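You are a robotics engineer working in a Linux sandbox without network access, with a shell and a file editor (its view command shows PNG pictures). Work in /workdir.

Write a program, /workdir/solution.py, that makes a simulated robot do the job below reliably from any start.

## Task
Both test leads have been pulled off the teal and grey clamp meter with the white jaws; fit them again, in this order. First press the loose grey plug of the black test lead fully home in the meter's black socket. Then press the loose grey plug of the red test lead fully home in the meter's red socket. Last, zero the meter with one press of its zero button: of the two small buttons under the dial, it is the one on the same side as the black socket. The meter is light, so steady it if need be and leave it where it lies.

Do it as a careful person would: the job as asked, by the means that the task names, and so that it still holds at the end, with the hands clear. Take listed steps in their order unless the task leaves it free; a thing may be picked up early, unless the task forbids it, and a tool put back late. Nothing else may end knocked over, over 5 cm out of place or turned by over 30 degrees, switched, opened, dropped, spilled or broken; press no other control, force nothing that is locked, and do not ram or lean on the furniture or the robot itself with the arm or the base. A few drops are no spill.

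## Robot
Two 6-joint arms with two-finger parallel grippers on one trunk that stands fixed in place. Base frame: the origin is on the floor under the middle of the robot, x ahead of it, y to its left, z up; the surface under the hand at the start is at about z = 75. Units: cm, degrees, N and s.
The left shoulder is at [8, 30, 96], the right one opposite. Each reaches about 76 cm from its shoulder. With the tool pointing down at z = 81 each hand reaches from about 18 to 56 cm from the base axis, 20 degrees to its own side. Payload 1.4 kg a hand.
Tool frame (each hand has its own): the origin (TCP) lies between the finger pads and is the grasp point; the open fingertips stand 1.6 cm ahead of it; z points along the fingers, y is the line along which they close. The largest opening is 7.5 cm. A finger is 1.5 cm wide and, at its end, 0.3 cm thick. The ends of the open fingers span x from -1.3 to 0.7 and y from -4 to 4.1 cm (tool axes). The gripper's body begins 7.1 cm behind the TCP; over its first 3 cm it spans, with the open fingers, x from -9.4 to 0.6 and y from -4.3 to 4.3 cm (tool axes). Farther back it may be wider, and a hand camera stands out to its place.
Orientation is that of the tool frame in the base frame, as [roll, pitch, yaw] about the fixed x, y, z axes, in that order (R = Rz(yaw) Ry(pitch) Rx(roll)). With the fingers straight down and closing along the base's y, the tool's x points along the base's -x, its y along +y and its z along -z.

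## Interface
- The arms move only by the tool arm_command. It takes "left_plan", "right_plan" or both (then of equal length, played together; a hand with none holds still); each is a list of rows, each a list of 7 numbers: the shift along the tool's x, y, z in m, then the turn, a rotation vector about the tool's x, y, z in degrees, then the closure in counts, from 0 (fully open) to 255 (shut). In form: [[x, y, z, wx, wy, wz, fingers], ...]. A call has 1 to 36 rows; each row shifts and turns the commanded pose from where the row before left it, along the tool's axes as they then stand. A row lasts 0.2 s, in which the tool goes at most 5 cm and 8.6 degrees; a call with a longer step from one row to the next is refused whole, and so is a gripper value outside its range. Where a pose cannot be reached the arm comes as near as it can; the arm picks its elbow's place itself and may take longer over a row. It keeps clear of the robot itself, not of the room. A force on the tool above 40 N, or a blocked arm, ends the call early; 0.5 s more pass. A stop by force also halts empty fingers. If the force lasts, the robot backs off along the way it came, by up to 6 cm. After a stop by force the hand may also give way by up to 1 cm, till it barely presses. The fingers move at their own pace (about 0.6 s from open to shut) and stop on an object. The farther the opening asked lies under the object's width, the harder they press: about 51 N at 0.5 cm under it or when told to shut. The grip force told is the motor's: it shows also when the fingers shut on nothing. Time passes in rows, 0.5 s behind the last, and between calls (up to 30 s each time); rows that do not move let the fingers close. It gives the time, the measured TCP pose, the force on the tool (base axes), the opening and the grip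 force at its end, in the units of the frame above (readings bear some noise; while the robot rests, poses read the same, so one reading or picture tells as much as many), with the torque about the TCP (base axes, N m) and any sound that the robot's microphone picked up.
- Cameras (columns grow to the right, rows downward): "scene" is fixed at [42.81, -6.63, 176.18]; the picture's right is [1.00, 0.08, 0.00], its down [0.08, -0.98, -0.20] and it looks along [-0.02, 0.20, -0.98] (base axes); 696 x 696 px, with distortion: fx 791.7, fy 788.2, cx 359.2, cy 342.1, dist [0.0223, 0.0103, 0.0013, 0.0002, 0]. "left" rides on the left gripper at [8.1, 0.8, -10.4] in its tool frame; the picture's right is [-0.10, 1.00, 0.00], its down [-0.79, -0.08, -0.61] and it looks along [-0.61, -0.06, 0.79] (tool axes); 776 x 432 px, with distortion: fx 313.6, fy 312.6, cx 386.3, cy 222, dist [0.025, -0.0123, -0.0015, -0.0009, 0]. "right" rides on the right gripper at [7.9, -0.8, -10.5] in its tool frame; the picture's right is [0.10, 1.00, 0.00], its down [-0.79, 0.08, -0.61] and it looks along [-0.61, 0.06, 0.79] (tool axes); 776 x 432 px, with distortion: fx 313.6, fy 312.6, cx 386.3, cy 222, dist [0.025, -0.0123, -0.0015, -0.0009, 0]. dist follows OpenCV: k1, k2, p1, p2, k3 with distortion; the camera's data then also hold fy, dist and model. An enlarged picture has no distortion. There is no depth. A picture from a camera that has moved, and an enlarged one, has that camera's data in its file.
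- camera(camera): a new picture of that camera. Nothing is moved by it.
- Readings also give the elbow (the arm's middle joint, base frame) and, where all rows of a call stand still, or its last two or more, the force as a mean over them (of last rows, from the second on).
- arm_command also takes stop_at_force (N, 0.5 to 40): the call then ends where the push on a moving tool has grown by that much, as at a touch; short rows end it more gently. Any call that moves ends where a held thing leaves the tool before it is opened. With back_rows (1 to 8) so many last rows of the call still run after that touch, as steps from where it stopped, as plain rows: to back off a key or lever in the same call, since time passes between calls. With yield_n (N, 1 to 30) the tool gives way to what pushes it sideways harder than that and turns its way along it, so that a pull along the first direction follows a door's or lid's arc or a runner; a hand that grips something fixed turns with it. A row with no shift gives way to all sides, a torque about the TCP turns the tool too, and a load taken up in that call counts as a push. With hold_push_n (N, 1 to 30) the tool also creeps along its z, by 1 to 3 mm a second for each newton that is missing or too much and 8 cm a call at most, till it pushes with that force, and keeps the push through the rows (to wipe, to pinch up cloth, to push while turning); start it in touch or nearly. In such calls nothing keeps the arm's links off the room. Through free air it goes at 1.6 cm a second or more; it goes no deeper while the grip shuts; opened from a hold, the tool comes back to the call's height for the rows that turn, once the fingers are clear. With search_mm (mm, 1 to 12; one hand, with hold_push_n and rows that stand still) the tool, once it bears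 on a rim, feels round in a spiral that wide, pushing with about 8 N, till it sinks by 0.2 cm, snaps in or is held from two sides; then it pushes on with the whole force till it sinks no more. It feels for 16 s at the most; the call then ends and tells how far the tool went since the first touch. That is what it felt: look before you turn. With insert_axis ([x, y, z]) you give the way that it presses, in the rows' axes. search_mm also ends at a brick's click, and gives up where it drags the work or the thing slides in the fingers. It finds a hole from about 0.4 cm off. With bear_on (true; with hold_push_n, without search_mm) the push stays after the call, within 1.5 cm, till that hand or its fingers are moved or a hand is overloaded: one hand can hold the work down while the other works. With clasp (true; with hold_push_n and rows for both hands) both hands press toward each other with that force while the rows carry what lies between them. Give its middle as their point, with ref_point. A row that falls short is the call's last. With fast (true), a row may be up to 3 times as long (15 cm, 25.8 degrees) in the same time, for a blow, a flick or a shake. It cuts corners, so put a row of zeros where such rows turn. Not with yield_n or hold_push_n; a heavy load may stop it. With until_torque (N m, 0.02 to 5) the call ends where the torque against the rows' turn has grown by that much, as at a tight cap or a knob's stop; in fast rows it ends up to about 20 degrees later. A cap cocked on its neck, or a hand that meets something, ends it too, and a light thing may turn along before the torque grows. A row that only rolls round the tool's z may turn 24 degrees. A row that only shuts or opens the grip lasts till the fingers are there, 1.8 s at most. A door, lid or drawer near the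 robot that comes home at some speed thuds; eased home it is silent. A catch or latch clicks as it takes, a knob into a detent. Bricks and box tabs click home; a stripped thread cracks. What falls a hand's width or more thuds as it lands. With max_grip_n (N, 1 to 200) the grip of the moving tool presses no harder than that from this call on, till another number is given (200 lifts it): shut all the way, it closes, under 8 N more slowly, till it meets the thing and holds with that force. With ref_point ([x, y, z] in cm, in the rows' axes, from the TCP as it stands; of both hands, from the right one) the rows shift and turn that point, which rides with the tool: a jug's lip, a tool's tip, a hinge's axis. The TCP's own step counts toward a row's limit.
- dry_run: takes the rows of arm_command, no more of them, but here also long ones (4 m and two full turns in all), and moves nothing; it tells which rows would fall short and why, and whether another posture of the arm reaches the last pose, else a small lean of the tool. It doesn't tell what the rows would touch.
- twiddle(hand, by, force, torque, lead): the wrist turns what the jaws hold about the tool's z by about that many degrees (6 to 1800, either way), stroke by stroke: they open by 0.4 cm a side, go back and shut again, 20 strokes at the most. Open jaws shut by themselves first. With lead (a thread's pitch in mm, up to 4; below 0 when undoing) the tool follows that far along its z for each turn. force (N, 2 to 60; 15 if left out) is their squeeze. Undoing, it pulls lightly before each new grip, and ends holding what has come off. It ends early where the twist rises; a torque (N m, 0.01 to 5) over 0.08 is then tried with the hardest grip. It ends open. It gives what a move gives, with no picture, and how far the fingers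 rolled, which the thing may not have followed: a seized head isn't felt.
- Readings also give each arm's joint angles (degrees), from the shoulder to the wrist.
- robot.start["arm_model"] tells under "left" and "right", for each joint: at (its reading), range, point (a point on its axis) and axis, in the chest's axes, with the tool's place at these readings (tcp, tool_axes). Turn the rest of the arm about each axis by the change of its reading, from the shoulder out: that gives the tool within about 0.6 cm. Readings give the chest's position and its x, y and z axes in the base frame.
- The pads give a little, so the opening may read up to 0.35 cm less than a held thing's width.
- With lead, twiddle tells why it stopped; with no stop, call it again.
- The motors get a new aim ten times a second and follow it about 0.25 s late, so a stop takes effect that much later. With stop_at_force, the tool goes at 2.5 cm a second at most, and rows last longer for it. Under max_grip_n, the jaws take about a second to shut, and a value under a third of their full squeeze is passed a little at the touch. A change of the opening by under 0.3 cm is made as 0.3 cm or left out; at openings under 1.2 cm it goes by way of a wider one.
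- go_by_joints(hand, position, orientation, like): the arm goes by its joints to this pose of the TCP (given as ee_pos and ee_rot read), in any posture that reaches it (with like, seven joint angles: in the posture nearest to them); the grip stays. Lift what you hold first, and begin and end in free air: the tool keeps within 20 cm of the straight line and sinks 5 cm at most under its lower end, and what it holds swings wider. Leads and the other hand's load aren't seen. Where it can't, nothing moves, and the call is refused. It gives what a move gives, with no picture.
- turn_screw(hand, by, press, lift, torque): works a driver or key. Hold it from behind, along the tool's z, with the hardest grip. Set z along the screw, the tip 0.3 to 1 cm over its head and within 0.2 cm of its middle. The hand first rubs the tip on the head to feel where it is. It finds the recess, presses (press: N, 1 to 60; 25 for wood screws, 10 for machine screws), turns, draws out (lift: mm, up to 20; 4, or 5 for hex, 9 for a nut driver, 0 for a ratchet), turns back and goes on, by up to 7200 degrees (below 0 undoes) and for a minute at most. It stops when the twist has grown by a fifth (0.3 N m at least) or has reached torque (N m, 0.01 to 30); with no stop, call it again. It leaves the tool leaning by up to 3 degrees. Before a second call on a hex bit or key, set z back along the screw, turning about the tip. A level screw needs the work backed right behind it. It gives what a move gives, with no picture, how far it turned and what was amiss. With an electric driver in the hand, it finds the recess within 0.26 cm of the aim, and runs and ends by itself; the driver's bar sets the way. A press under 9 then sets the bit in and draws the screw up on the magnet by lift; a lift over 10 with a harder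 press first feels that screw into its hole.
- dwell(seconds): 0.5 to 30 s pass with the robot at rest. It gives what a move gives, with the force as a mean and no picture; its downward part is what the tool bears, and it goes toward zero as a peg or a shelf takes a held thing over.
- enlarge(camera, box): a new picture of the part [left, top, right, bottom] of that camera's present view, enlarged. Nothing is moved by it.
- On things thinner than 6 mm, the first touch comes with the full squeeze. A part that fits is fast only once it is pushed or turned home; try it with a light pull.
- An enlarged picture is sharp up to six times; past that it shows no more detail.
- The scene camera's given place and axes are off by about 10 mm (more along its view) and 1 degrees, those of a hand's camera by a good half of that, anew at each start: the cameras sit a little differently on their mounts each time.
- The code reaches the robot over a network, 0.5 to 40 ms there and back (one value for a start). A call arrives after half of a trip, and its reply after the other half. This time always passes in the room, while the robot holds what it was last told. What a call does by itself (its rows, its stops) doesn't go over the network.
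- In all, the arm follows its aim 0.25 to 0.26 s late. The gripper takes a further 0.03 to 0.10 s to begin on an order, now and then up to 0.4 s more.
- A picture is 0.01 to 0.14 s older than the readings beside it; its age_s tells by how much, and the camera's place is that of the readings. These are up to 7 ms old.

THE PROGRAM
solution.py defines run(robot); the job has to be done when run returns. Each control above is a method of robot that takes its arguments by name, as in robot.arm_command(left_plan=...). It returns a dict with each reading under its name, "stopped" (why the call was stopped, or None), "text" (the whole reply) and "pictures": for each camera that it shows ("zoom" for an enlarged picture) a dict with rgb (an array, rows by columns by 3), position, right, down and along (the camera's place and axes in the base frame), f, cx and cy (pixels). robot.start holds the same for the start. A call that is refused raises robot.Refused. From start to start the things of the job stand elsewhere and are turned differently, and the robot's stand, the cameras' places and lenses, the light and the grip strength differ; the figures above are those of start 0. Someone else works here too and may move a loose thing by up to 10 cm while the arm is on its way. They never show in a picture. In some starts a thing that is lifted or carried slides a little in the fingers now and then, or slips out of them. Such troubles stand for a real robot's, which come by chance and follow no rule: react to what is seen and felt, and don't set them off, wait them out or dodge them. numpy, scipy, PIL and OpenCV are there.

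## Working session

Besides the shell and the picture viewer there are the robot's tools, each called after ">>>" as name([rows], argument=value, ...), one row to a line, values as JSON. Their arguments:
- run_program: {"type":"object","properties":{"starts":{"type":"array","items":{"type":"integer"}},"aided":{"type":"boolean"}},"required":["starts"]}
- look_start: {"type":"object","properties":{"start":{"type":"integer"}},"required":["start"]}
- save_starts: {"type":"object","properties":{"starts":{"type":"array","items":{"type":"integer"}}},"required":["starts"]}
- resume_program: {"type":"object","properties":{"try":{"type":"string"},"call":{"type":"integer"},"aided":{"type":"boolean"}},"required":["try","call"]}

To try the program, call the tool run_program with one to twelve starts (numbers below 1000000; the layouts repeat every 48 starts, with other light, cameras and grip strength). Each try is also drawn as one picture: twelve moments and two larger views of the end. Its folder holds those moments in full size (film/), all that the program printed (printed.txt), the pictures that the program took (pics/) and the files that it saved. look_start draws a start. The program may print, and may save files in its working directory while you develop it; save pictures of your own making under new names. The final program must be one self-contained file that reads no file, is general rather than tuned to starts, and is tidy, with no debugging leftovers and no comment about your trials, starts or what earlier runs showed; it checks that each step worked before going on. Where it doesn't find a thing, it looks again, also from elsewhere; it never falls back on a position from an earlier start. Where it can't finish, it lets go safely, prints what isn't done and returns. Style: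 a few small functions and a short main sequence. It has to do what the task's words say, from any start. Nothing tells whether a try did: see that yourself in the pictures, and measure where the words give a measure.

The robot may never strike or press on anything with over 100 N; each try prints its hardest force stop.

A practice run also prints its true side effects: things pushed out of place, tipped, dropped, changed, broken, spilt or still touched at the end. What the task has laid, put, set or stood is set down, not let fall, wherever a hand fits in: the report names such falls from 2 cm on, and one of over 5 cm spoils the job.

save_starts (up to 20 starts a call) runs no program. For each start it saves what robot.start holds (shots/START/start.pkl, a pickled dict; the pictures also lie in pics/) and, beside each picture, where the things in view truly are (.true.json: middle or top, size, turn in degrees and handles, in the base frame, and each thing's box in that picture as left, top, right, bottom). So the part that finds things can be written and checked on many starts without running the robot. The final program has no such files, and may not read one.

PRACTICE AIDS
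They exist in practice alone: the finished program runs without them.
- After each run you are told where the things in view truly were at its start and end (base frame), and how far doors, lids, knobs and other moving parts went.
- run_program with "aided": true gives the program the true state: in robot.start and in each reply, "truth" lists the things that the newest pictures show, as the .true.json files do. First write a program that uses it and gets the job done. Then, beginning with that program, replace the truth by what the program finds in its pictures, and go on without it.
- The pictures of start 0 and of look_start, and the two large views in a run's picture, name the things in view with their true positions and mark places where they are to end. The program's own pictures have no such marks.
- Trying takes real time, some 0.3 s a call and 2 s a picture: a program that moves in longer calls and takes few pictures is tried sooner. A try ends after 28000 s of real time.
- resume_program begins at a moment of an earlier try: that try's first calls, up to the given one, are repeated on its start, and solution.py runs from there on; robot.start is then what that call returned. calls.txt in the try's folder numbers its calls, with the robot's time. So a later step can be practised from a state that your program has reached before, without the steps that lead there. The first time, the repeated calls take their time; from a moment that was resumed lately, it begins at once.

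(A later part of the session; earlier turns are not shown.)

```bash
cd /workdir; cat dev/p5_plan.py
```

```text
# ---------------------------------------------------------------- room for the hands

HOPELESS = 100.0


def bench_top(height=TABLE):
    return [(np.eye(4), (-100, -200, 0), (200, 200, height), 0)]


def meter_solids(meter):
    """The case, the jaws, the trigger and the dial."""
    return [(meter, (-1.8, -2.5, -2.6), (13.8, 2.5, -0.5), 0.5), (meter, (14, -1.9, -1.8), (21.4, 1.9, -1.3), 0.5),
            (meter, (8.5, 0, -3), (15, 5, -0.5), 0), (meter, (5, -1.5, 0), (8, 1.5, 0.6), 0)]


def plug_solids(colour, plug, seated=True):
    """The barrel and the tail; the room under the tail of a seated plug cannot be reached from above."""
    height, tail_height, _, length = PLUG_SIZES[colour]
    return [(plug, (0, 0, 0.3), (0, 0, height - 0.4), 0.55), (plug, (0, 0, 0 if seated else tail_height), (length + 2, 0, tail_height), 0.45)]


def underside(colour, plug):
    return apply(plug, PLUGS[colour]["barrel"])[..., 2].min(-1)


def fingers(T, gap):
    """Points on the fingers of a tool at T, as balls."""
    ends = [np.linspace(part[:4], part[4:], 5).reshape(-1, 2, 2, 3) for part in finger_parts(gap).values()]
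    return balls(apply(T, np.vstack([np.linspace(end[:, 0], end[:, 1], 6).reshape(-1, 3) for end in ends])))


def hand(T, gap):
    """Balls that fill the rest of the hand: the fingers' carriages, the body, the motor and the camera."""
    parts = np.vstack([grid((-3.4, -0.8), (-gap / 2 - 0.8, gap / 2 + 0.8), (-4.8,), (1.5,)).T, grid((-7.2, -4.4, -1.6), (-2.3, 2.3), (-9.3,), (2.8,)).T,
                       [(-4.4, 0, -13.5, 4), (3.5, 0, -12, 1.5), (8.4, 0, -11.2, 2.2)]])
    return balls(apply(T, parts[:, :3]), parts[:, 3])


def limb(side, T, gap):
    """Balls that fill the hand and the arm."""
    elbow, bend, wrist = np.moveaxis(skeleton(side, joints_of(side, T)), -2, 0)
    middles = np.stack([wrist, *np.linspace(bend, elbow, 5), *np.linspace(elbow, SHOULDER[side], 4)[1:3]], -2)
    return np.concatenate([hand(T, gap), balls(middles, (6, 6, 4.5, 4.5, 5.5, 6.5, 6, 5))], -2)


def shortfall(have, want):
    """A cost that grows from 0, at what is wanted, to hopeless where nothing is left."""
    return HOPELESS * (have <= 0) + 10 * ramp(have, want, 0) ** 2


def awkwardness(side, poses, gap, solids, room):
    """How near tool poses, and the way down to them, bring the arm to its limits and the hand to solids."""
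    cost = shortfall(np.minimum(leeway(side, poses), leeway(side, shifted(poses, HOVER * Z)) + 3), 14)
    ok = cost < HOPELESS
    if ok.any():
        cost[ok] += shortfall(clearance(fingers(poses[ok], gap), solids), room) + shortfall(clearance(hand(poses[ok], gap), solids), 1.2)
    return cost


def discomfort(poses):
    """A hand that leans far sees the bench poorly."""
    return ((np.degrees(np.arcsin(np.clip(-poses[..., 2, 0], -1, 1))) - 12) / 18) ** 2


def cheapest(costs, *stacks):
    best = np.unravel_index(costs.argmin(), costs.shape)
    return costs[best], *(np.broadcast_to(stack, (*costs.shape, 4, 4))[best] for stack in stacks)


def first_clear(costs, rooms, clear, *stacks):
    """The cheapest choice for two arms that passes the test; those like one that fails, or with no more room, cost more."""
    costs = costs + np.zeros_like(rooms)
    for _ in range(30):
        cost, *choice = cheapest(costs, *stacks)
        if cost >= HOPELESS or clear is None or clear(*choice):
            return cost, *choice
        failed = costs.argmin()
        costs += 3 * (rooms < rooms.flat[failed] + 0.7) + 3 * (norm((stacks[-1] - choice[-1])[..., :3, 3], axis=-1) < 0.01)
    return HOPELESS, *choice


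# ---------------------------------------------------------------- leads

class Lead(NamedTuple):
    """In the meter's frame: where a lead stays put and where it heads for, its length up to there if pinned, and the turn that straightens it."""
    anchor: np.ndarray
    course: np.ndarray
    free: float
    ease: float


def read_lead(view, colour, plug, meter):
    """A lead counts as pinned if it heads into the meter or goes out of sight at its edge, and does not show on its face."""
    points, shows = trace_lead(view, colour, plug)
    points, plug = apply(inv(meter), points) * [1, 1, 0] - 1.55 * Z, inv(meter) @ plug
    onward = points + (points - points[np.maximum(np.arange(len(points)) - 3, 0)])
    gaps, gaps_onward = (clearance(balls(course[:, None]), meter_solids(np.eye(4))) for course in (points, onward))
    lengths, first = LEAD_STEP * np.arange(len(points)), np.append(gaps[:-1] < 0.5, True).argmax()
    spare, there = lengths - norm(points - SOCKETS[colour], axis=1), slice(first, first + 10)
    lost = gaps_onward[first] < -0.6 or ((shows < 0.25) & (gaps < 0.3))[there].any() or gaps[-1] < 1.3 and first + 4 > len(points)
    pinned = lost and ((shows > 0.5) & (gaps < -0.9))[there].sum() < 4 and spare[first] < 22
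    last = first if pinned else np.append(spare[:-1] > 12, True).argmax()
    chords = np.unwrap([bearing(plug[:3, 0]), *bearing(points[:last + 1] - plug[:3, 3]), bearing(points[last] - SOCKETS[colour])], period=360)
    course = points[last] + 8 * pinned * unit(plug[:3, 3] - points[last]) * [1, 1, 0]
    return Lead(points[last], course, lengths[last] if pinned else np.inf, chords[-1] - chords[0])


def first_lift(plug, lead):
    """Up, and toward the lead; no farther than a short, pinned lead allows."""
    return min(3.2, 0.5 + 0.3 * lead.free) * Z + 1.2 * plug[:3, 0] * [1, 1, 0]


def lacking(colour, lead):
    """By how much a pinned lead is too short for its plug to be brought to the socket."""
    return norm((lead.anchor - SOCKETS[colour])[:2]) + 12 - lead.free


def lead_costs(colour, lead, seats):
    """For plugs seated in these ways, how near tail and lead will pass to what has to stay clear."""
    _, tail_height, _, length = PLUG_SIZES[colour]
    tails, share = apply(seats, block(np.linspace(1, length, 5), (0,), (tail_height,))), np.linspace(0, 1, 30)[:, None]
    ends = tails[:, -1:]
    curves = (1 - share) ** 2 * ends + 2 * share * (1 - share) * (ends + 8 * seats[:, None, :3, 0]) + share ** 2 * lead.course
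    trails = np.concatenate([tails, curves], 1)
    keep_clear = [(curves, SOCKETS[colour]), (trails, ZERO)] + [(trails, SOCKETS["red"])] * (colour == "black")
    return 10 * ramp(seats[:, 0, 0], 0.1, 0.9) + sum(1.5 * shortfall(norm((points - place)[..., :2], axis=-1).min(1) + 0.1, 3.2) for points, place in keep_clear)


# ---------------------------------------------------------------- choosing grasps

class Grasp(NamedTuple):
    """The tool's pose in the plug's frame as the fingers begin to shut and once they have, and what follows on the grasp."""
    cost: float
    side: str
    opening: float
    tool: np.ndarray
    shut: np.ndarray
    way: np.ndarray
    sequel: str


SEATS = {colour: frame(place + SEATED * Z, spin(np.arange(0, 360, 6), Z)) for colour, place in SOCKETS.items()}


def barrel_grasps(colour):
    """The tool in the plug's frame, with its pads on both sides of the barrel."""
    flip, tilt = grid((0, 180), range(0, 46, 5))
    poses, lowest = tool((0, 0, 0), flip, tilt), {"black": 0.9, "red": 0.38}[colour] + 0.44 * np.sin(np.radians(tilt))
    return shifted(poses, lowest[:, None] * Z - apply(poses, (0.25, 0, 1.45)))


def rod_grasps(plug, rod):
    """The tool in the plug's frame, from about above, with its pads on both sides of a round part that lies along the rod's x."""
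    up = (plug @ rod)[2, :3]
    roll, flip, tilt = grid(range(-30, 31, 10), (0, 180), range(-10, 41, 10))
    poses = tool((0, 0, 0), flip, tilt)
    poses = shifted(poses, (0.4 * abs(np.sin(np.radians(tilt))) - 0.25)[:, None] * Z - apply(poses, np.outer(0.2 + 0.1 * np.sign(tilt), X)[:, None] + 1.45 * Z)[:, 0])
    return rod @ frame(R=spin(roll - np.degrees(np.arctan2(up[1], up[2])), X)) @ poses


def seat_reach(bench, side, poses):
    meter = bench.meters[side]
    return awkwardness(side, meter @ poses, 1.7, bench_top(meter[2, 3] - 3.1) + meter_solids(meter), 0.3) + 2 * discomfort(meter @ poses)


def crowding(colour, poses, seats, others):
    """How near the fingers at these poses, and the tails of plugs in these seats, come to other solids."""
    tails = balls(apply(seats, np.outer(range(1, 7), X) + PLUG_SIZES[colour][1] * Z), 0.5)
    return shortfall(clearance(fingers(poses, 1.4), others) - 0.4, 0.6) + shortfall(clearance(tails, others), 1)


def press_costs(bench, side):
    """The costs and the tool poses, in the meter's frame, of pressing the zero button on a bare meter; best is upright and along its long side."""
    meter, aside = bench.meters[side], (0, 0.45, -0.3)[sum(name == "press" for name, _ in bench.failed) % 3]
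    heading, tilt, roll = grid(range(0, 360, 12), range(10, 61, 7), (-24, -12, 0, 12, 24))
    presses = tool(ZERO + aside * Y, heading, tilt, roll) @ frame(-TIP)
    costs = awkwardness(side, meter @ presses, 0, bench_top(meter[2, 3] - 3.1) + meter_solids(meter)[1:], 1.3)
    return costs + (tilt / 16) ** 2 + (roll / 12) ** 2 + 1.5 * presses[:, 1, 1] ** 2, presses


def jostle(presses, colour, seat):
    """How near a hand that presses the button comes to a seated plug."""
    solids = plug_solids(colour, seat)
    return shortfall(clearance(fingers(presses, 0), solids), 1.3) + shortfall(clearance(hand(presses, 0), solids), 1.2)


def hindrance(bench, colour):
    """For each way to turn a plug in its socket, how much harder that makes what is left to do."""
    costs, presses = map(np.concatenate, zip(*(press_costs(bench, side) for side in SHOULDER)))
    best = np.argsort(costs)[:300]
    costs, presses = costs[best] + sum(jostle(presses[best], *seated) for seated in bench.seated.items()), presses[best]
    total = np.array([(costs + jostle(presses, colour, seat)).min().clip(0, 40) for seat in SEATS[colour]])
    seats = SEATS["red"][::2]
    for tools in np.split(barrel_grasps("red"), 2) * (colour == "black"):
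        poses = seats @ tools[1::2, None]
        costs = np.min([seat_reach(bench, side, poses) for side in SHOULDER], 0) + 10 * ramp(seats[:, 0, 0], 0.1, 0.9)
        total += np.array([(costs + crowding("red", poses, seats, plug_solids("black", black))).min().clip(0, 30) / 2 for black in SEATS["black"]])
    return total - total.min()


def seat_costs(bench, side, colour, helds, lead, straight=None):
    """The costs of all ways to turn plugs held like this over their socket; straight is the hand's heading for a straight lead."""
    seats = SEATS[colour]
    poses = seats @ inv(helds)[:, None]
    cost = seat_reach(bench, side, poses) + lead_costs(colour, lead, seats) + bench.doubt(colour + " seat", seats)
    for other, seat in bench.seated.items():
        cost += crowding(colour, poses, seats, plug_solids(other, seat))
    bend = (bearing(lead.course - SOCKETS[colour]) - bearing(seats[:, :3, 0]) + 180) % 360 - 180
    looped = 0 if straight is None else abs(straight[:, None] - heading_of(bench.meter @ poses) - bend) > 180
    return cost + 5 * (bend / 150) ** 2 + 3 * looped + bench.hindrance, seats


def choose_meeting(bench, giver, colour, held, lead, clear=None):
    """Where to hold up a plug by its tail for the other hand: the cost, the plug's pose, and that hand's grasp."""
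    taker, takes, holder = OTHER[giver], barrel_grasps(colour), inv(held)
    sights = balls(np.linspace(apply(takes, (8, 0, -10.4)) + 2.3 * Z, Z, 30, axis=1))
    take_costs = (seat_costs(bench, taker, colour, inv(takes), lead)[0].min(1) + shortfall(apart(hand(takes, 2.2), hand(holder, 0.7)), 1.5)
                  + 5 * ramp(apart(sights, np.vstack([fingers(holder, 0.7), hand(holder, 0.7)])), 1.0, 0.2)
                  + shortfall(np.minimum(*(apart(fingers(takes, gap), fingers(holder, 1.2)) for gap in (1, 2.2))) - 0.35, 0.8))
    x, y, yaw, roll, pitch = grid((30, 37), (-12, 0, 12), range(0, 360, 15), range(-75, 76, 15), (-30, -15, 0, 15))
    plugs = frame(np.column_stack([x, y, np.full_like(x, TABLE + 14)]), spin(yaw, Z) @ spin(pitch, Y) @ spin(roll, X))
    span = apply(bench.meter, lead.anchor) - plugs[:, :3, 3]
    base = shortfall(leeway(giver, plugs @ holder), 25) + norm(span, axis=1) / 12 + (angle(span, plugs[:, :3, 0]) / 120) ** 2 + bench.doubt("meeting", plugs)
    options = []
    for k in np.argsort(take_costs)[:6]:
        cost = base + take_costs[k] + sum(shortfall(leeway(taker, plugs @ frame(height * Z) @ takes[k]), 25) for height in (0, 8)) / 2
        best = np.argsort(cost)[:150]
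        limbs = limb(giver, plugs[best] @ holder, 0.7), limb(taker, plugs[best] @ takes[k], 2.2)
        ways_in = limb(taker, shifted(plugs[best] @ frame(8 * Z) @ takes[k], (5 * np.sign(SHOULDER[taker][1]) * Y + Z) * np.arange(3)[:, None, None]), 2.2)
        room = np.min([apart(limbs[0][:, -8:], limbs[1]), apart(limbs[0], limbs[1][:, -8:]), apart(limbs[0], ways_in).min(0) - 3], 0)
        cost = cost[best] + shortfall(room, 7) + sum(shortfall(clearance(part, bench_top()) - 3, 5) for part in limbs)
        options.append((cost, room, plugs[best], takes[k, None]))
    costs, rooms, plugs, takes = map(np.array, zip(*options))
    return first_clear(costs, rooms, clear, plugs, takes)


def direct_grasps(bench, side, colour, plug, lead, solids):
    """Grasps by the barrel, from which the plug can be seated; the closing pads may set a leaning plug straighter."""
    shuts, pivot = barrel_grasps(colour), 0.4 * PLUG_SIZES[colour][0] * Z
    later = seat_costs(bench, side, colour, inv(shuts), lead, heading_of(plug @ shuts) + lead.ease)[0].min(1)
    for roll in (0, 10, 20, 28):
        righting, opening = frame(pivot, spin(-np.sign(plug[2, 1]) * roll, X)) @ frame(-pivot), 2.6 + roll / 40
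        poses = plug @ righting @ shuts
        costs = awkwardness(side, poses, opening, solids + bench_top(underside(colour, plug)), 0.35) + discomfort(poses) / 2 + roll / 4
        for cost, after, shut in zip(costs, later, shuts):
            yield Grasp(cost + min(after, 45), side, opening, righting @ shut, shut, -righting[:3, 2], "seat" if after < 45 else "lay down")


def indirect_grasps(bench, side, colour, plug, lead, solids):
    """Grasps by the tail, for handing the plug over, and across the barrel, for laying it down elsewhere."""
    height, tail_height, neck, _ = PLUG_SIZES[colour]
    for rod, opening in (frame((neck + 0.9, 0, tail_height)), 1.9), (frame(0.5 * height * Z, spin(-90, Y)), 2.4):
        tools = rod_grasps(plug, rod)
        costs = awkwardness(side, plug @ tools, opening, solids + bench_top(underside(colour, plug) - 0.2), 0.4) + discomfort(plug @ tools) / 2
        costs += shortfall(clearance(fingers(tools, opening), plug_solids(colour, np.eye(4), seated=False)), 0.35)
        for k in np.argsort(costs)[:8]:
            after = 12 + choose_meeting(bench, side, colour, inv(tools[k]), lead)[0] if rod[0, 3] and costs[k] < HOPELESS else 50
            way = inv(plug)[:3, :3] @ (tools[k][:3, 1] @ plug[2, :3] * (plug @ tools[k])[:3, 1] - Z)
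            yield Grasp(costs[k] + min(after, 50), side, opening, tools[k], tools[k], unit(way), "hand over" if after < 50 else "lay down")


def grasps(bench, colour, plugs, lead):
    """The ways to take a plug, best first; plugs tells where it lies for each arm that may take it."""
    found = []
    for kind in (direct_grasps, indirect_grasps):
        if all(grasp.cost > 18 for grasp in found):
            found += [grasp._replace(cost=grasp.cost + bench.doubt(colour + side, grasp.tool)) for side, plug in plugs.items()
                      for grasp in kind(bench, side, colour, plug, lead, bench.solids(bench.meters[side])) if grasp.cost < HOPELESS]
    return sorted(found, key=lambda grasp: grasp.cost)


def hold_costs(bench, side, lead):
    """The costs and the poses, in the meter's frame, of grips across the meter's case or its jaws."""
    x, flip, tilt = grid((0, 2, 4, 6, 16.8), (0, 180), range(0, 41, 8))
    holds = tool(np.column_stack([x, 0 * x, -1.9 - 0.3 * (x > 15)]), flip, tilt) @ frame(0.4 * X - TIP)
    cost = awkwardness(side, bench.meter @ holds, 7.5, bench_top() + bench.solids(bench.meter), 0.6)
    return cost + abs(x - lead.anchor[0]) / 3 + discomfort(bench.meter @ holds) + bench.doubt("hold", holds), holds


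def choose_pull(bench, side, colour, held, plug, lead, clear=None):
    """For drawing a pinned lead out: the other hand's grip on the meter, this hand's pose meanwhile, and its shift."""
    end, anchor = apply(plug, PLUGS[colour]["lead"][:32].mean(0)), apply(bench.meter, lead.anchor)
    heading, tilt, roll = grid(heading_of(plug @ inv(held)) + np.arange(-60, 61, 20), range(0, 46, 15), range(-45, 46, 15))
    waits = tool((0, 0, 0), heading, tilt, roll)
    waits = shifted(waits, end - apply(waits @ held @ inv(plug), end))
    wait_costs = awkwardness(side, waits, 1, bench_top() + bench.solids(bench.meter), 1.5) + degrees_between(waits, plug @ inv(held)) / 30
    wait_costs += shortfall(underside(colour, waits @ held) - TABLE + 0.5, 1.5)
    veer, rise = grid(range(-75, 76, 25), (20, 35, 55))
    shifts = anchor + spin(bearing(end - anchor) + veer, Z) @ spin(rise, -Y) @ X * (lead.free + lacking(colour, lead) + 5) - end
    ends = shifted(waits[:, None], shifts)
    pull_costs = wait_costs[:, None] + shortfall(leeway(side, ends), 14) + abs(veer) / 25 + rise / 20 + shortfall(30 - abs(ends[..., 1, 3]), 8)
    costs, holds = hold_costs(bench, OTHER[side], lead)
    best, limbs = np.argsort(costs)[:20], (limb(side, waits[:, None], 1), limb(side, ends, 1))
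    helpers = limb(OTHER[side], shifted(bench.meter @ holds[best, None], np.outer((0, HOVER), Z)), 7.5)
    rooms = np.array([np.minimum(apart(limbs[0], np.vstack(helper)), apart(limbs[1], helper[0])) for helper in helpers])
    return first_clear(costs[best, None, None] + pull_costs + shortfall(rooms + 2, 9), rooms, clear, holds[best, None, None], waits[:, None], frame(shifts))


def choose_puller(bench, colour, plug, lead):
    """The side that should take a plug with a pinned lead, so that the other can steady the meter."""
    def cost(side):
        ways = grasps(bench, colour, {side: shifted(plug, bench.arms[side].drift)}, lead)
        return ways[0].cost + choose_pull(bench, side, colour, inv(ways[0].shut), shifted(plug, first_lift(plug, lead)), lead)[0] if ways else np.inf
    return min(SHOULDER, key=cost)


def choose_rest(bench, arm):
    """The tool's pose for standing its plug on a bare spot, as upright as it can, and handy for a new grasp once the lead has turned it back."""
    here, lead, takes = arm.pose @ arm.held, bench.lead, barrel_grasps(arm.colour)
    retakes = frame(bench.spots, spin(bearing(bench.plug[:3, 0]), Z))[:, None] @ takes
    later = np.min([shortfall(leeway(side, shifted(retakes, other.drift)) - 6, 14) + seat_costs(bench, side, arm.colour, inv(takes), lead)[0].min(1)
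                    for side, other in bench.arms.items()], (0, 2))
    taut = np.maximum(norm(bench.spots - apply(bench.meter, lead.anchor), axis=1) - lead.free - 2, 0)
    spot_costs = later.clip(0, 40) / 2 + norm(bench.spots + arm.drift - here[:3, 3], axis=1) / 4 + 5 * taut
    best = np.argsort(spot_costs)[:30]
    poses = tool(bench.spots[best, None] + arm.drift, *grid(heading_of(arm.pose) + np.arange(-90, 91, 30), range(-15, 46, 10), range(-45, 46, 15)))
    lowest = np.minimum(apply(poses @ arm.held, THE_PLUG[arm.colour].corners)[..., 2].min(-1), apply(poses, TIP)[..., 2] - 0.5)
    poses = shifted(poses, (TABLE + 1.5 - lowest)[..., None] * Z)
    plugs = poses @ arm.held
    cost = (spot_costs[best, None] + angle(plugs[..., :3, 2], Z) / 6 + degrees_between(plugs, here) / 40 + bench.doubt("rest", poses)).ravel()
    poses = poses.reshape(-1, 4, 4)
    best = np.argsort(cost + shortfall(leeway(arm.side, poses), 14))[:400]
    return cheapest(cost[best] + awkwardness(arm.side, poses[best], 2, bench_top() + bench.solids(bench.meters[arm.side]), 1.5), poses[best])[1]


def choose_press(bench, side):
    """Cost and tool pose, in the meter's frame, of the best way to put the shut fingertips on the zero button."""
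    costs, presses = press_costs(bench, side)
    for colour, seat in bench.seated.items():
        costs = costs + jostle(presses, colour, seat)
    return cheapest(costs + bench.doubt("press", presses), presses)
```

```bash
cd /workdir; cat dev/p6_job.py
```

```text
# ---------------------------------------------------------------- looking and reaching

class Bench:
    """The cameras, the arms, and what is known, has been done, is being tried, and has failed;
    `meter` is the meter's pose for the scene camera, `meters` that for each arm."""

    def __init__(self, robot):
        self.link = Link(robot)
        self.scene, self.arms = Camera(self.link, "scene"), {side: Arm(self.link, side) for side in SHOULDER}
        self.meter = self.spots = self.plug = self.lead = self.hindrance = None
        self.meters, self.seated, self.zeroed, self.trying, self.failed = {}, {}, False, {}, []

    def doubt(self, what, poses):
        """A cost on poses like those that have failed."""
        return sum(8 * ramp(degrees_between(poses, T), 45, 0) for name, T in self.failed if name == what)

    def seated_parts(self):
        return [apply(seat, part) for colour, seat in self.seated.items() for part in PLUGS[colour].values()]

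    def solids(self, meter):
        return meter_solids(meter) + [solid for colour, seat in self.seated.items() for solid in plug_solids(colour, meter @ seat)]

    def set_drift(self, arm, drift):
        arm.drift = np.clip(drift, -4, 4)
        self.meters[arm.side] = frame(self.meter[:3, 3] + arm.drift, arm.lean @ self.meter[:3, :3])

    def sight_meter(self, arm):
        """Find the meter with the camera of a hand that hovers over it."""
        target = Target(arm, THE_METER, self.meters[arm.side], self.seated_parts())
        self.set_drift(arm, (target.pose - self.meter)[:3, 3])
        self.meters[arm.side], arm.lean = target.pose, turn(np.degrees(np.cross(self.meter[:3, 2], target.pose[:3, 2])))
        return target

    def use(self, side):
        self.arms[OTHER[side]].park()
        return self.arms[side]

    def rehearse(self, *moves):
        """Whether the robot can take its arms, one after the other, along these paths."""
        paths = {side: [arm.aim] for side, arm in self.arms.items()}
        for arm, path in moves:
            paths[arm.side] += list(path[np.linspace(0, len(path) - 1, min(len(path), 11)).astype(int)])
            paths[OTHER[arm.side]] += paths[OTHER[arm.side]][-1:] * min(len(path), 11)
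        left, right = (arm.plan(paths[side][1:]) for side, arm in self.arms.items())
        return "short by" not in self.link.call("dry_run", **left, **right)["text"]

    def on_ray(self, pose, height):
        """The scene camera tells distances poorly, so a pose is moved along its ray to a known height."""
        eye = self.scene.told[:3, 3]
        return frame(eye + (pose[:3, 3] - eye) * (height - eye[2]) / (pose[2, 3] - eye[2]), pose[:3, :3])

    def find(self, thing, covers=()):
        """Search with the scene camera, then with the camera of each hand."""
        pose = self.scene.hunt(thing, (31, 55), (-24, 0, 24), 12, covers)
        if pose is not None and thing is THE_METER:
            return self.on_ray(pose, thing.height)
        if pose is not None:
            on_meter = clearance(balls(self.on_ray(pose, TABLE + 1.5)[None, :3, 3]), meter_solids(self.meter)[:1]) < -0.3
            return self.on_ray(pose, TABLE + 3.1 * on_meter + pose[2, 3] - underside(thing.name, pose))
        for arm in self.arms.values():
            if pose is None:
                arm.travel(tool((30, 24 * arm.outward, 98), -45 * arm.outward, 5))
                pose = arm.hunt(thing, (24, 40, 56), np.array([-8, 8, 24]) * arm.outward, 8, covers)
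                arm.park()
        return need(pose, f"the {thing.name} {'' if thing is THE_METER else 'plug '}is not to be seen")

    def survey(self):
        """With the hands clear, find the meter and see which plugs sit in it."""
        for arm in self.arms.values():
            if not arm.calibrated:
                arm.calibrate()
            arm.park()
        meter = None if self.meter is None else self.scene.recognise(THE_METER, self.meter, 4.5)
        self.meter = self.find(THE_METER) if meter is None else self.on_ray(meter, THE_METER.height)
        for arm in self.arms.values():
            self.set_drift(arm, arm.drift)
        if "pop" in self.link.sounds and self.seated:
            for colour in [colour for colour in self.seated if not self.shows_seated(colour)] or list(self.seated)[-1:]:
                del self.seated[colour]
        self.link.sounds = ""

    def shows_seated(self, colour):
        seat = self.meter @ self.seated[colour]
        plug = self.scene.follow(THE_PLUG[colour], seat)
        return plug is not None and norm((self.on_ray(plug, seat[2, 3]) - seat)[:3, 3]) < 0.5

    def find_plug(self, colour):
        self.plug = plug = self.find(THE_PLUG[colour], [apply(self.meter, part) for part in self.seated_parts()])
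        self.spots = bare_spots(self.scene.look(block((22, 62), (-32, 32), (TABLE,)), 0))
        self.lead = read_lead(self.scene.look(plug[None, :3, 3], 24), colour, plug, self.meter)
        self.hindrance = hindrance(self, colour)
        return plug, self.lead


def check_hold(arm):
    """Make sure that the plug is still in the fingers, and see whether it has shifted there since it was taken."""
    need(arm.gap > 0.25, "the plug has left the fingers")
    model, guess, taken = plug_model(arm.colour, shaded=True), arm.pose @ arm.held, arm.pose @ arm.taken
    view = arm.look(apply(guess, THE_PLUG[arm.colour].corners), 1.0)
    pose, share, count = best_fit(view, model, [guess], REACHES[2:], slack=(0.08, 0.05, 0.08, 0.6, 0.8, 2), prior=taken)
    if share < 0.7 or norm((pose - taken)[:3, 3]) > 0.25:
        starts = pose @ frame(0.4 * np.array([0 * X, X, -X, Z, -Z]))
        other = best_fit(view, model, starts, REACHES[1:], slack=(0.4, 0.1, 0.4, 2, 4, 5), prior=taken)
        if other[1] > 0.6 and other[1] * other[2] > 1.15 * share * count:
            pose, share, count = other
            arm.taken = inv(arm.pose) @ pose
    need(share > 0.2, "the plug has turned in the fingers")
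    if share > 0.5:
        arm.held = inv(arm.pose) @ pose


class Target:
    """A thing that one hand's camera keeps in sight; riders are parts that go with it and hide some of it."""

    def __init__(self, arm, thing, guess, riders=(), turns=()):
        self.arm, self.thing, self.pose, self.riders, self.keeps_twist = arm, thing, guess, riders, False
        pose = arm.recognise(thing, guess, 6, self.load(), riders, turns)
        if pose is None and thing is THE_METER:
            arm.travel(hover(arm.side, hover(arm.side, arm.aim, 3), 3))
            pose = arm.hunt(thing, guess[0, 3] + np.array([-6, 6]), guess[1, 3] + np.array([-6, 6]), 6, self.load(), riders)
        if pose is None:
            arm.drift = arm.drift / 2
        self.update(pose)

    def load(self):
        return [apply(self.arm.pose @ self.arm.held, part) for part in PLUGS[self.arm.colour].values()] if self.arm.colour else []

    def update(self, pose):
        need(pose, f"the {'meter' if self.thing is THE_METER else 'plug'} is not where it was")
        self.pose = pose @ frame(R=spin(self.keeps_twist * bearing(pose[:3, :3].T @ self.pose[:3, 0]), Z))

    def follow(self):
        if self.arm.colour:
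            check_hold(self.arm)
        self.update(self.arm.follow(self.thing, self.pose, self.load(), self.riders))


def close_in(target, place, way, stages):
    """Bring the tool along way toward place(), both in the target's frame, correcting by sight at each stage's distance to its tolerance;
    gives the spot that the fingertips are then to go to."""
    arm, lag = target.arm, None
    for distance, tolerance in stages:
        for attempt in range(10):
            goal, direction = target.pose @ frame(-distance * way) @ place(), target.pose[:3, :3] @ way
            miss = apply(goal, TIP) - apply(arm.pose, TIP)
            ahead, aside, askew = miss @ direction, norm(np.cross(miss, direction)), degrees_between(goal, arm.pose)
            need(askew < 40, "the target has turned")
            if lag is None or ahead < -0.2 - distance / 4 or aside > 0.6 or askew > 4 + attempt / 2:
                arm.settle(shifted(goal, min(distance - 1.8, 0) * direction), direction)
                lag = (arm.aim - arm.pose)[:3, 3] @ direction
            elif ahead > 0.4 or aside > tolerance * (1 + attempt / 8):
                arm.nudge(miss - min(ahead, 0) * direction)
                need((arm.aim - arm.pose)[:3, 3] @ direction < lag + 1.8, "something is in the hand's way")
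            else:
                break
            target.follow()
        else:
            raise Trouble("the hand does not come to its place")
    return apply(goal, TIP) + distance * direction


# ---------------------------------------------------------------- the steps of the job

def reach_for(bench, colour, plug, lead):
    """Bring a hand over the plug, choosing the grasp anew from what its camera shows."""
    sides = [choose_puller(bench, colour, plug, lead)] if lacking(colour, lead) > 0 else list(SHOULDER)
    plugs, targets, arm = {side: shifted(plug, bench.arms[side].drift) for side in sides}, {}, None

    def effort(grasp):
        return grasp.cost + (degrees_between(plugs[grasp.side] @ grasp.tool, arm.pose) / 50 if arm is bench.arms[grasp.side] else 4)

    for _ in range(5):
        grasp = need(min(grasps(bench, colour, plugs, lead), key=effort, default=None), "no hand can take the plug")
        side, bench.trying = grasp.side, {colour + grasp.side: grasp.tool}
        if arm is bench.arms[side] and degrees_between(plugs[side] @ grasp.tool, arm.pose) < 25:
            return targets[side], grasp
        arm = bench.use(side)
        arm.opening = grasp.opening
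        arm.travel(hover(side, plugs[side] @ grasp.tool))
        targets[side] = Target(arm, THE_PLUG[colour], plugs[side], turns=RESTING)
        bench.set_drift(arm, (targets[side].pose - plug)[:3, 3])
        plugs = {name: targets[name].pose if name in targets else frame(pose[:3, 3], targets[side].pose[:3, :3]) for name, pose in plugs.items()}
    raise Trouble("the plug looks different from every side")


def take(target, grasp):
    """Close in on a plug and shut the fingers on it."""
    arm, by_barrel = target.arm, grasp.sequel == "seat"
    arm.opening, target.keeps_twist = grasp.opening, by_barrel
    arm.advance(close_in(target, lambda: grasp.tool, grasp.way, [(2.3, 0.15)]), 0 if by_barrel else 0.2)
    planned = inv(grasp.shut)
    seen = planned @ grasp.tool @ inv(arm.pose) @ target.pose
    arm.grip(0)
    for _ in range(2):
        if by_barrel and arm.gap > 1.08:
            arm.grip(arm.gap + 0.5)
            arm.grip(0)
    need(0.8 < arm.gap <= 1.08 if by_barrel else 0.3 < arm.gap < 1.6, "the fingers did not shut on the plug alone")
    pitch = spin(turn_of(seen[:3, :3] @ planned[:3, :3].T)[1], Y)
    arm.held = arm.taken = frame(planned[:3, 3] + (seen - planned)[:3, 3] * [1, 0, 1], pitch @ planned[:3, :3])
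    arm.colour = target.thing.name


def draw_lead(bench, arm, plug, lead):
    """Draw more of a pinned lead out from under the meter, while the other hand steadies the meter."""
    helper, drift = bench.arms[OTHER[arm.side]], (arm.aim @ arm.held - plug)[:3, 3]
    helper.opening = 7.5

    def clear(hold, wait, shift):
        wait, hold = shifted(wait, drift), bench.meter @ hold
        hold = shifted(hold, 2 * unit((wait - hold)[:3, 3]))
        return bench.rehearse((arm, wait[None]), (helper, route(helper.side, helper.aim, shifted(hold, HOVER * Z))),
                              (helper, hold[None]), (arm, between(wait, shift @ wait, np.linspace(0, 1, 5))))

    cost, hold, wait, shift = choose_pull(bench, arm.side, arm.colour, arm.held, plug, lead, clear)
    need(cost < HOPELESS, "the other hand has no room to steady the meter")
    bench.trying["hold"] = hold
    arm.play(steps(arm.aim, shifted(wait, drift), 1.0, 4))
    helper.travel(hover(helper.side, bench.meters[helper.side] @ hold, HOVER + 1))
    helper.advance(close_in(bench.sight_meter(helper), lambda: hold, -Z, [(3.2, 0.25)]), 0)
    helper.grip(0)
    need(helper.gap > 3, "the fingers did not shut on the meter")
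    arm.slide(shift[:3, 3], 0.7)
    arm.slide(-2 * unit(shift[:3, 3]))
    bench.lead = lead._replace(free=lead.free + lacking(arm.colour, lead))
    helper.release()
    helper.park()


def hand_over(bench, giver, lead):
    """Hold the plug up by its tail, and take it by its barrel with the other hand."""
    taker = bench.arms[OTHER[giver.side]]
    taker.opening = 2.2

    def clear(plug, grasp):
        way_in = route(taker.side, taker.aim, plug @ frame(8 * Z) @ grasp)
        return apart(limb(taker.side, way_in, 2.2), limb(giver.side, plug @ inv(giver.held), 0.7)).min() > 4 and bench.rehearse(
            (giver, route(giver.side, giver.aim, plug @ inv(giver.held))), (taker, way_in), (taker, plug @ frame(np.outer((4, 0, -1), Z)) @ grasp))

    cost, plug, grasp = choose_meeting(bench, giver.side, giver.colour, giver.held, lead, clear)
    need(cost < HOPELESS, "the hands cannot meet")
    bench.trying["meeting"] = plug
    giver.travel(plug @ inv(giver.held), 3.0)
    check_hold(giver)
    plug = giver.pose @ giver.held
    taker.travel(plug @ frame(8 * Z) @ grasp, 2.5)
    target = Target(taker, THE_PLUG[giver.colour], plug, [apply(inv(giver.held), part) for part in finger_parts(giver.gap).values()])
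    bench.set_drift(taker, giver.drift + (target.pose - plug)[:3, 3])
    take(target, Grasp(0, taker.side, 2.2, grasp, grasp, -Z, "seat"))
    giver.way, taker.way = giver.pose[:3, 2], None
    giver.release()
    giver.park()
    return taker


def carry(bench, arm, lead, straight):
    """Bring the held plug over its socket, choosing its turn anew from what the camera shows; gives the meter in sight and the seat."""
    meter = None
    for _ in range(4):
        check_hold(arm)
        cost, seat = cheapest(*seat_costs(bench, arm.side, arm.colour, arm.held[None], lead, straight))
        need(cost < HOPELESS, "the socket is out of reach with this grasp")
        over = hover(arm.side, bench.meters[arm.side] @ seat @ inv(arm.held), 4.5)
        if meter and degrees_between(over, arm.pose) < 25 and norm((over - arm.pose)[:3, 3]) < 5.5:
            return meter, seat
        arm.travel(over, 3.0)
        meter = bench.sight_meter(arm)
    raise Trouble("the meter does not stay in its place")


def push_in(meter, seat):
    """Line the plug up with its socket and push, a few times over. The camera tends to show the plug too near;
    one that misses comes to rest on the face, which tells by how much."""
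    arm, error = meter.arm, 0.13
    sight = unit((seat @ inv(arm.held) @ arm.mount @ arm.lens - seat)[:3, 3])
    for _ in range(4):
        place = shifted(seat, error * sight)
        arm.advance(close_in(meter, lambda: place @ inv(arm.held), -Z, [(1.8, 0.4), (0.65, 0.12)]), 0.5)
        for force in (16, 21, 25):
            meter.follow()
            base = (inv(meter.pose) @ arm.pose @ arm.held)[:3, 3]
            if norm((base - place[:3, 3])[:2]) > 0.3 or force > 16 and base[2] < 0.15:
                break
            arm.press(arm.held[:3, 3], force)
        error = np.clip(base[2] / sight[2], -0.5, 0.5)
        arm.slide(2 * Z, 0.5)


def insert(bench, meter, seat):
    """True once the held plug has snapped home."""
    arm = meter.arm
    if arm.until("snap", lambda: push_in(meter, seat)):
        bench.seated[arm.colour] = seat
        arm.release()
        return True
    bench.failed.append((arm.colour + " seat", seat))
    arm.rise(HOVER * Z)
    return False


def fit_plug(bench, colour):
    plug, lead = bench.find_plug(colour)
    target, grasp = reach_for(bench, colour, plug, lead)
    take(target, grasp)
    arm, lift = target.arm, first_lift(target.pose, lead)
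    straight = heading_of(arm.pose)[None] + lead.ease
    arm.rise(lift)
    check_hold(arm)
    if lacking(colour, lead) > 0:
        draw_lead(bench, arm, frame(plug[:3, 3] + lift, (arm.pose @ arm.held)[:3, :3]), lead)
    else:
        arm.rise(1.4 * lift)
    need(grasp.sequel != "lay down", "the plug has to be put down and taken anew")
    if grasp.sequel == "hand over":
        arm, straight = hand_over(bench, arm, lead), None
    start = arm.aim
    need(any(insert(bench, *carry(bench, arm, lead, straight)) for _ in range(2)), "the plug does not snap home")
    arm.withdraw(start)


def zero_meter(bench):
    arm, meter = bench.use(min(SHOULDER, key=lambda side: choose_press(bench, side)[0])), None
    arm.opening = 0
    for _ in range(3):
        cost, press = choose_press(bench, arm.side)
        need(cost < HOPELESS, "the zero button is out of reach")
        bench.trying["press"] = press
        if meter is None or degrees_between(meter.pose @ press, arm.pose) > 20:
            arm.travel(hover(arm.side, bench.meters[arm.side] @ press))
            meter = bench.sight_meter(arm)
    bench.zeroed = arm.until("click", lambda: arm.tap(close_in(meter, lambda: press, -Z, [(3.5, 0.5), (1.0, 0.2)])))
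    arm.flinch()
    need(bench.zeroed, "the zero button does not click")


def lay_down(bench, arm):
    """Stand the held plug on the bench, lowering it until it is borne."""
    rest, height = choose_rest(bench, arm), min(7, bench.lead.free / 3)
    bench.failed.append(("rest", rest))
    arm.rise(max(0.5, rest[2, 3] + height - arm.pose[2, 3]) * Z)
    arm.travel(shifted(rest, height * Z), 3.0)
    arm.settle(rest, -Z)
    for _ in range(8):
        height = arm.pose[2, 3]
        arm.nudge(-0.6 * Z)
        if height - arm.pose[2, 3] < 0.25:
            return


def let_go(bench):
    """Leave both hands empty and clear of the work."""
    for arm in sorted(bench.arms.values(), key=lambda arm: arm.colour is not None):
        for step in (lambda: arm.colour and arm.gap > 0.25 and lay_down(bench, arm), arm.release, lambda: arm.opening < 7.5 and arm.grip(7.5), arm.park):
            for _ in range(3):
                try:
                    step()
                    break
                except Trouble as trouble:
                    print(f"While letting go, {trouble}.")


def still_to_do(bench):
    return [f"fit the {colour} plug" for colour in PLUGS if colour not in bench.seated] + ["zero the meter"] * (not bench.zeroed)


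def run(robot):
    bench = Bench(robot)
    for _ in range(14):
        try:
            bench.survey()
            loose = [colour for colour in PLUGS if colour not in bench.seated]
            if loose:
                fit_plug(bench, loose[0])
            elif not bench.zeroed:
                zero_meter(bench)
            else:
                return
        except Trouble as trouble:
            print(f"Starting this step again: {trouble}.")
            bench.failed += bench.trying.items()
        bench.trying = {}
        let_go(bench)
    if still_to_do(bench):
        print("Not done: " + ", ".join(still_to_do(bench)) + ".")
```

```bash
cd /workdir; cat dev/hook.py; cat dev/ed.py dev/xp.py dev/show.py; ls dev; ls runs | tail -40 | tr '\n' ' '; cat dev/t20.py
```

```text
# ================= development hook
import pickle as _pickle, time as _time, traceback as _tb
np.set_printoptions(precision=2, suppress=True, linewidth=200)
_LOG=[]; _TXT=[]; _S={'t':0,'n':0,'view':None}; _LIMIT=globals().get('_LIMIT',620)
class _Late(Exception): pass
def _say(*a): _TXT.append(f"{_S['n']:3d} {_S['t']:5.1f} "+' '.join(str(x) for x in a))
def print(*a): _say('PRINT',*a)
def _pp(T): return f"{T[:3,3]} z{T[:3,2]} h{bearing(T[:3,0]):.0f}"
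def _tl(T): return f"h{heading_of(T):.0f} t{np.degrees(np.arcsin(-T[2,0])):.0f} r{np.degrees(np.arcsin(T[2,1])):.0f}"
class _Robot:
    def __init__(s,r): s.r=r; s.start=r.start; s.Refused=r.Refused
    def __getattr__(s,name):
        def call(**k):
            if _S['t']>_LIMIT: raise _Late()
            rep=getattr(s.r,name)(**k); _S['n']+=1; _S['t']=rep.get('time_s',_S['t']); _S['reply']=rep
            if rep.get('stopped'): _say('STOPPED',rep['stopped'])
            if rep.get('heard'): _say('HEARD',rep['heard'])
            if name=='arm_command':
                odd=[l for l in rep['text'].split('\n') if l.strip() and 'joints allow' not in l and 'stops so far' not in l and not l.startswith(('left_','right_','time_s','chest','heard','It is shown','pictures'))]
                if odd: _say('  text',' / '.join(odd)[:260])
            return rep
        return call
def _wrap(owner,name,after,before=None):
    f=owner[name] if isinstance(owner,dict) else getattr(owner,name)
    def g(*a,**k):
        if before: before(*a,**k)
        r=f(*a,**k)
        if after: after(r,*a,**k)
        return r
    if isinstance(owner,dict): owner[name]=g
    else: setattr(owner,name,g)
def _look(v,cam,*a):
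    p=dict(_S['reply']['pictures']['zoom']); p['rgb']=cv2.imencode('.jpg',p['rgb'],[1,93])[1]
    v.log=dict(tag='view',riders=v.riders,n=_S['n'],cam=cam.name,pic=p,cast=cam.cast,fix=cam.fix,hidden=v.hidden,pose=getattr(cam,'pose',None),gap=getattr(cam,'gap',None),fits=[]); _LOG.append(v.log)
def _kind(model):
    return 'meter' if model is meter_model else next((c for c in PLUGS if any(cell.cell_contents is PLUGS[c] for cell in model.__closure__)),'finger')
def _best(r,view,model,guesses,*a,**k):
    view.log['hidden']=view.hidden; view.log['fits'].append((_kind(model),r[0],float(r[1]),float(r[2]),guesses[0]))
    _say(' fit',view.log['cam'],_kind(model),_pp(r[0]),f'{r[1]:.2f} {r[2]:.0f} moved',r[0][:3,3]-guesses[0][:3,3],f'{degrees_between(r[0],guesses[0]):.0f}')
def _play(r,arm,poses,**k):
    _say('  move',arm.side[0],len(poses),arm.pose[:3,3],_tl(arm.pose),'lag',arm.aim[:3,3]-arm.pose[:3,3],'F',np.array(arm.reply[arm.side+'_force']),'gap',arm.gap,f'lee{leeway(arm.side,arm.aim):.0f}')
    _LOG.append(dict(tag='move',n=_S['n'],side=arm.side,aim=arm.aim,pose=arm.pose))
_G=globals()
_wrap(Camera,'look',_look); _wrap(_G,'best_fit',_best); _wrap(Arm,'play',_play)
_wrap(Arm,'calibrate',lambda r,arm:_say('MOUNT',arm.side,arm.mount[:3,3]))
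_wrap(Arm,'press',lambda r,arm,p,f:_say('PRESS',f))
_wrap(Arm,'tap',None,lambda *a:_say('TAP'))
_wrap(Target,'follow',lambda r,t:t.arm.colour and t.thing is THE_METER and _say('  base',(inv(t.pose)@t.arm.pose@t.arm.held)[:3,3]-SOCKETS[t.arm.colour]))
_wrap(Arm,'nudge',None,lambda arm,shift,*a:_say(' nudge',shift))
_wrap(Arm,'settle',None,lambda arm,goal,way:_say(' settle',apply(goal,TIP)-apply(arm.pose,TIP),f'{degrees_between(goal,arm.pose):.1f}'))
_wrap(Bench,'rehearse',lambda r,*a:_say('REHEARSE',r,_S['reply']['text'][:170]))
_wrap(Bench,'survey',lambda r,b:_say('SURVEY',_pp(b.meter),list(b.seated),b.zeroed))
_wrap(Bench,'find_plug',lambda r,b,c:_say('PLUG',c,_pp(r[0]),'anchor',r[1].anchor[:2],f'free {r[1].free:.0f} ease {r[1].ease:.0f} lacks {lacking(c,r[1]):.0f} spots {len(b.spots)}'))
_wrap(_G,'reach_for',lambda r,*a:_say('GRASP',r[1].side,r[1].sequel,_pp(r[0].pose),f'cost {r[1].cost:.1f} flip {int(r[1].tool[0,0]>0)}',_tl(r[0].pose@r[1].tool),f'right {degrees_between(r[1].tool,r[1].shut):.0f}'))
_wrap(_G,'take',lambda r,t,*a:_say('TAKEN',t.arm.gap))
_wrap(_G,'carry',lambda r,*a:_say('CARRY yaw',round(bearing(r[1][:3,0])),_tl(r[0].arm.pose)))
def _ins(r,bench,meter,seat): _say('INSERT',r)
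_wrap(_G,'insert',_ins)
for _n in ('draw_lead','hand_over','lay_down','zero_meter'): _wrap(_G,_n,lambda r,*a,_n=_n:_say('DONE',_n),lambda *a,_n=_n:_say('BEGIN',_n))
_run=run
def run(robot):
    try: _run(_Robot(robot)); _say('END')
    except _Late: _say('LATE')
    except Exception: _say('CRASH',_tb.format_exc())
    finally:
        _pickle.dump(_LOG,open('log.pkl','wb')); open('log.txt','w').write('\n'.join(_TXT)+'\n')
def sub(f,a,b):
    f='/workdir/dev/'+[n for n in __import__('os').listdir('/workdir/dev') if n.startswith(f) and n.endswith('.py')][0]
    s=open(f).read(); assert s.count(a)==1,(f,s.count(a),a); open(f,'w').write(s.replace(a,b))
def cut(f,a,b,new=''):
    f='/workdir/dev/'+[n for n in __import__('os').listdir('/workdir/dev') if n.startswith(f) and n.endswith('.py')][0]
    s=open(f).read(); i=s.index(a); j=s.index(b,i) if b else len(s); open(f,'w').write(s[:i]+new+s[j:]); return s[i:j]
# build an experiment: python3 dev/xp.py RUN CALL bodyfile
import sys,pickle,numpy as np
run,call,body=sys.argv[1],int(sys.argv[2]),sys.argv[3]
L=pickle.load(open(f'/workdir/runs/{run}/log.pkl','rb'))
mv=[l for l in L if l['tag']=='move' and l['n']<=call][-1]
fits=[f for l in L if l['tag']=='view' and l['n']<=call for f in l['fits'] if f[0]=='meter']
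vw=[l for l in L if l['tag']=='view' and l['n']<=call and l['cam']==mv['side']][-1]
src=''.join(open(f'/workdir/dev/{n}').read() for n in ('p1_geom.py','p2_shapes.py','p3_vision.py','p4_arm.py'))
src+=f'''
SIDE={mv['side']!r}; AIM=np.array({mv['aim'].tolist()}); METER_POSE=np.array({fits[-1][1].tolist()}); MOUNT=np.array({(np.linalg.inv(vw['pose'])@vw['fix']@vw['pose']).tolist()}); CAST=np.array({vw['cast'].tolist()})
np.set_printoptions(precision=2,suppress=True,linewidth=200)
def make(robot,opening=0):
    arm=Arm.__new__(Arm); arm.link=Link(robot); arm.side=arm.name=SIDE; arm.opening=opening; arm.mount=MOUNT; arm.aim=AIM; arm.lens=np.eye(4); arm.senses=np.ones(6)
    arm.read(robot.dwell(seconds=0.5)); return arm
def travel_of(robot):
    r=robot.enlarge(camera='scene',box=[300,350,696,696])
    return [(t['name'][6:10],t.get('now')) for t in r.get('truth',[]) if 'now' in t and 'meter' in t['name']]
def tell(arm,tag,extra=''):
    print(tag,'tip',apply(inv(METER_POSE),apply(arm.pose,TIP))-ZERO,'lag',arm.aim[:3,3]-arm.pose[:3,3],'F',np.array(arm.reply[SIDE+'_force']),arm.reply.get('heard'),extra)
'''+open(body).read()
open('/workdir/solution.py','w').write(src)
exec(open('/workdir/dev/dbg.py').read())
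def getview(l):
    p=dict(l['pic']); p['rgb']=cv2.imdecode(p['rgb'],1)
    v=View(p,l['cast'],l['fix']); v.hidden=list(l['hidden']); v.riders=l.get('riders',[]); v.raw=p['rgb']
    return v
def logof(run): return pickle.load(open(glob.glob(f'/workdir/runs/{run}/log.pkl')[0],'rb'))
def views(run): return {l['n']:l for l in logof(run) if l['tag']=='view'}
def picture(l,marks=True):
    v=getview(l); im=np.ascontiguousarray(v.raw[...,::-1])
    if marks:
        for kind,pose,*_ in l['fits']:
            draw(v,pose,meter_model if kind=='meter' else finger_model(l['gap']) if kind=='finger' else plug_model(kind,True),im)
        for h in v.hidden: cv2.polylines(im,[np.round(h).astype(np.int32)],True,(255,200,0),1)
    return im
if __name__=='__main__' and len(sys.argv)>1:
    raw='-r' in sys.argv; args=[a for a in sys.argv[1:] if a!='-r']; ims=[]; labs=[]
    for a in args:
        if not a.isdigit(): run=a; V=views(a); continue
        n=min(V,key=lambda k:abs(k-int(a))); ims.append(picture(V[n],not raw)); labs.append(f'{run} {n}')
    c=2 if len(ims)<=4 else 3
    sheet(ims,c,776 if c==2 else 600,'a',labs)
base.py
build.sh
dbg.py
e1.py
e10.py
e11.py
e12.py
e2.py
e3.py
e4.py
e5.py
e6.py
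e7.py
e8.py
e8h.py
e9.py
e_coll.py
ecommon.py
ed.py
hook.py
lim.sh
mviews.pkl
old_p2_shapes.py
old_p3_vision.py
p1_geom.py
p2_shapes.py
p3_vision.py
p4_arm.py
p5_plan.py
p6_job.py
s.sh
scene0.pkl
scene1.pkl
sheet.py
show.py
t1.py
t10.py
t11.py
t12.py
t13.py
t14.py
t15.py
t16.py
t17.py
t18.py
t19.py
t2.py
t20.py
t21.py
t22.py
t23.py
t24.py
t25.py
t26.py
t27.py
t3.py
t30.py
t31.py
t32.py
t33.py
t34.py
t35.py
t36.py
t4.py
t40.py
t41.py
t5.py
t6.py
t7.py
t8.py
t9.py
tab.py
v1
xp.py
022_start19 022_start20 022_start22 022_start24 022_start25 022_start5 023_start17 024_start0 024_start2 024_start21 024_start25 024_start3 024_start30 024_start34 024_start9 025_start0 026_start0 026_start2 026_start3 026_start9 027_start0 027_start2 027_start3 027_start9 028_start21 028_start23 028_start26 028_start27 028_start28 028_start29 028_start30 028_start31 028_start32 028_start33 028_start34 028_start35 029_start2 029_start26 029_start3 029_start9 # offline planner over all layouts
exec(open('/workdir/dev/dbg.py').read())
S={**pickle.load(open('dev/scene0.pkl','rb')),**pickle.load(open('dev/scene1.pkl','rb'))}
class B:
    def __init__(s,m): s.meter=m; s.seated={}; s.failed=[]; s.meters={k:m for k in SHOULDER}; s.arms={k:type('A',(),{'drift':0*Z}) for k in SHOULDER}
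    def solids(s,m): return meter_solids(m)+[x for c,seat in s.seated.items() for x in plug_solids(c,m@seat)]
    def doubt(s,k,T): return 0
def tl(T): return np.degrees(np.arcsin(-T[2,0]))
for s in map(int,sys.argv[1:]):
    q,cast,o=S[s]; v=View(q,cast,np.eye(4)); b=B(o['meter']); line=f'{s:2d}'; t0=time.time()
    for c in PLUGS:
        P=o[c].copy(); P[2,3]+=TABLE-apply(P,THE_PLUG[c].corners)[:,2].min(); lead=read_lead(v,c,P,b.meter); b.hindrance=hindrance(b,c)
        line+=f' | {c[0]} l{angle(P[:3,2],Z):.0f} e{lead.ease:.0f}'; sides=list(SHOULDER); nb=None
        if lead.free<99: line+=f' PIN{lead.free:.0f}/{lacking(c,lead):.0f}'
        sides=[choose_puller(b,c,P,lead)] if lacking(c,lead)>0 else list(SHOULDER)
        G=grasps(b,c,{k:P for k in sides},lead)
        if not G: line+=' NONE'; continue
        g=G[0]; line+=f' {g.cost:.0f} {g.side[0]} {g.sequel[:4]} t{tl(P@g.tool):.0f} r{degrees_between(g.tool,g.shut):.0f}'; side=g.side; held=inv(g.shut); st=heading_of(P@g.shut)[None]+lead.ease
        if lacking(c,lead)>0:
            cost,hold,wait,sh=choose_pull(b,side,c,held,shifted(P,first_lift(P,lead)),lead); line+=f' PULL {cost:.0f} x{hold[0,3]:.0f} turn{degrees_between(wait,P@g.shut):.0f} {sh[:3,3].round()}'
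        if g.sequel=='hand over':
            cost,pl,take=choose_meeting(b,g.side,c,held,lead); side=OTHER[side]; held=inv(take); st=None; line+=f' M{cost:.0f} f{int(take[0,0]>0)}'
        cost,seat=cheapest(*seat_costs(b,side,c,held[None],lead,st)); b.seated[c]=seat
        line+=f' seat {cost:.0f} y{bearing(seat[:3,0]):.0f} t{tl(b.meter@seat@inv(held)):.0f} L{lead_costs(c,lead,seat[None])[0]:.0f}'
    cost,p,side=min(((*choose_press(b,sd),sd) for sd in SHOULDER),key=lambda t:t[0])
    print(line,f'| z {cost:.0f} {side[0]} t{tl(b.meter@p):.0f} {time.time()-t0:.0f}s',flush=True)
```

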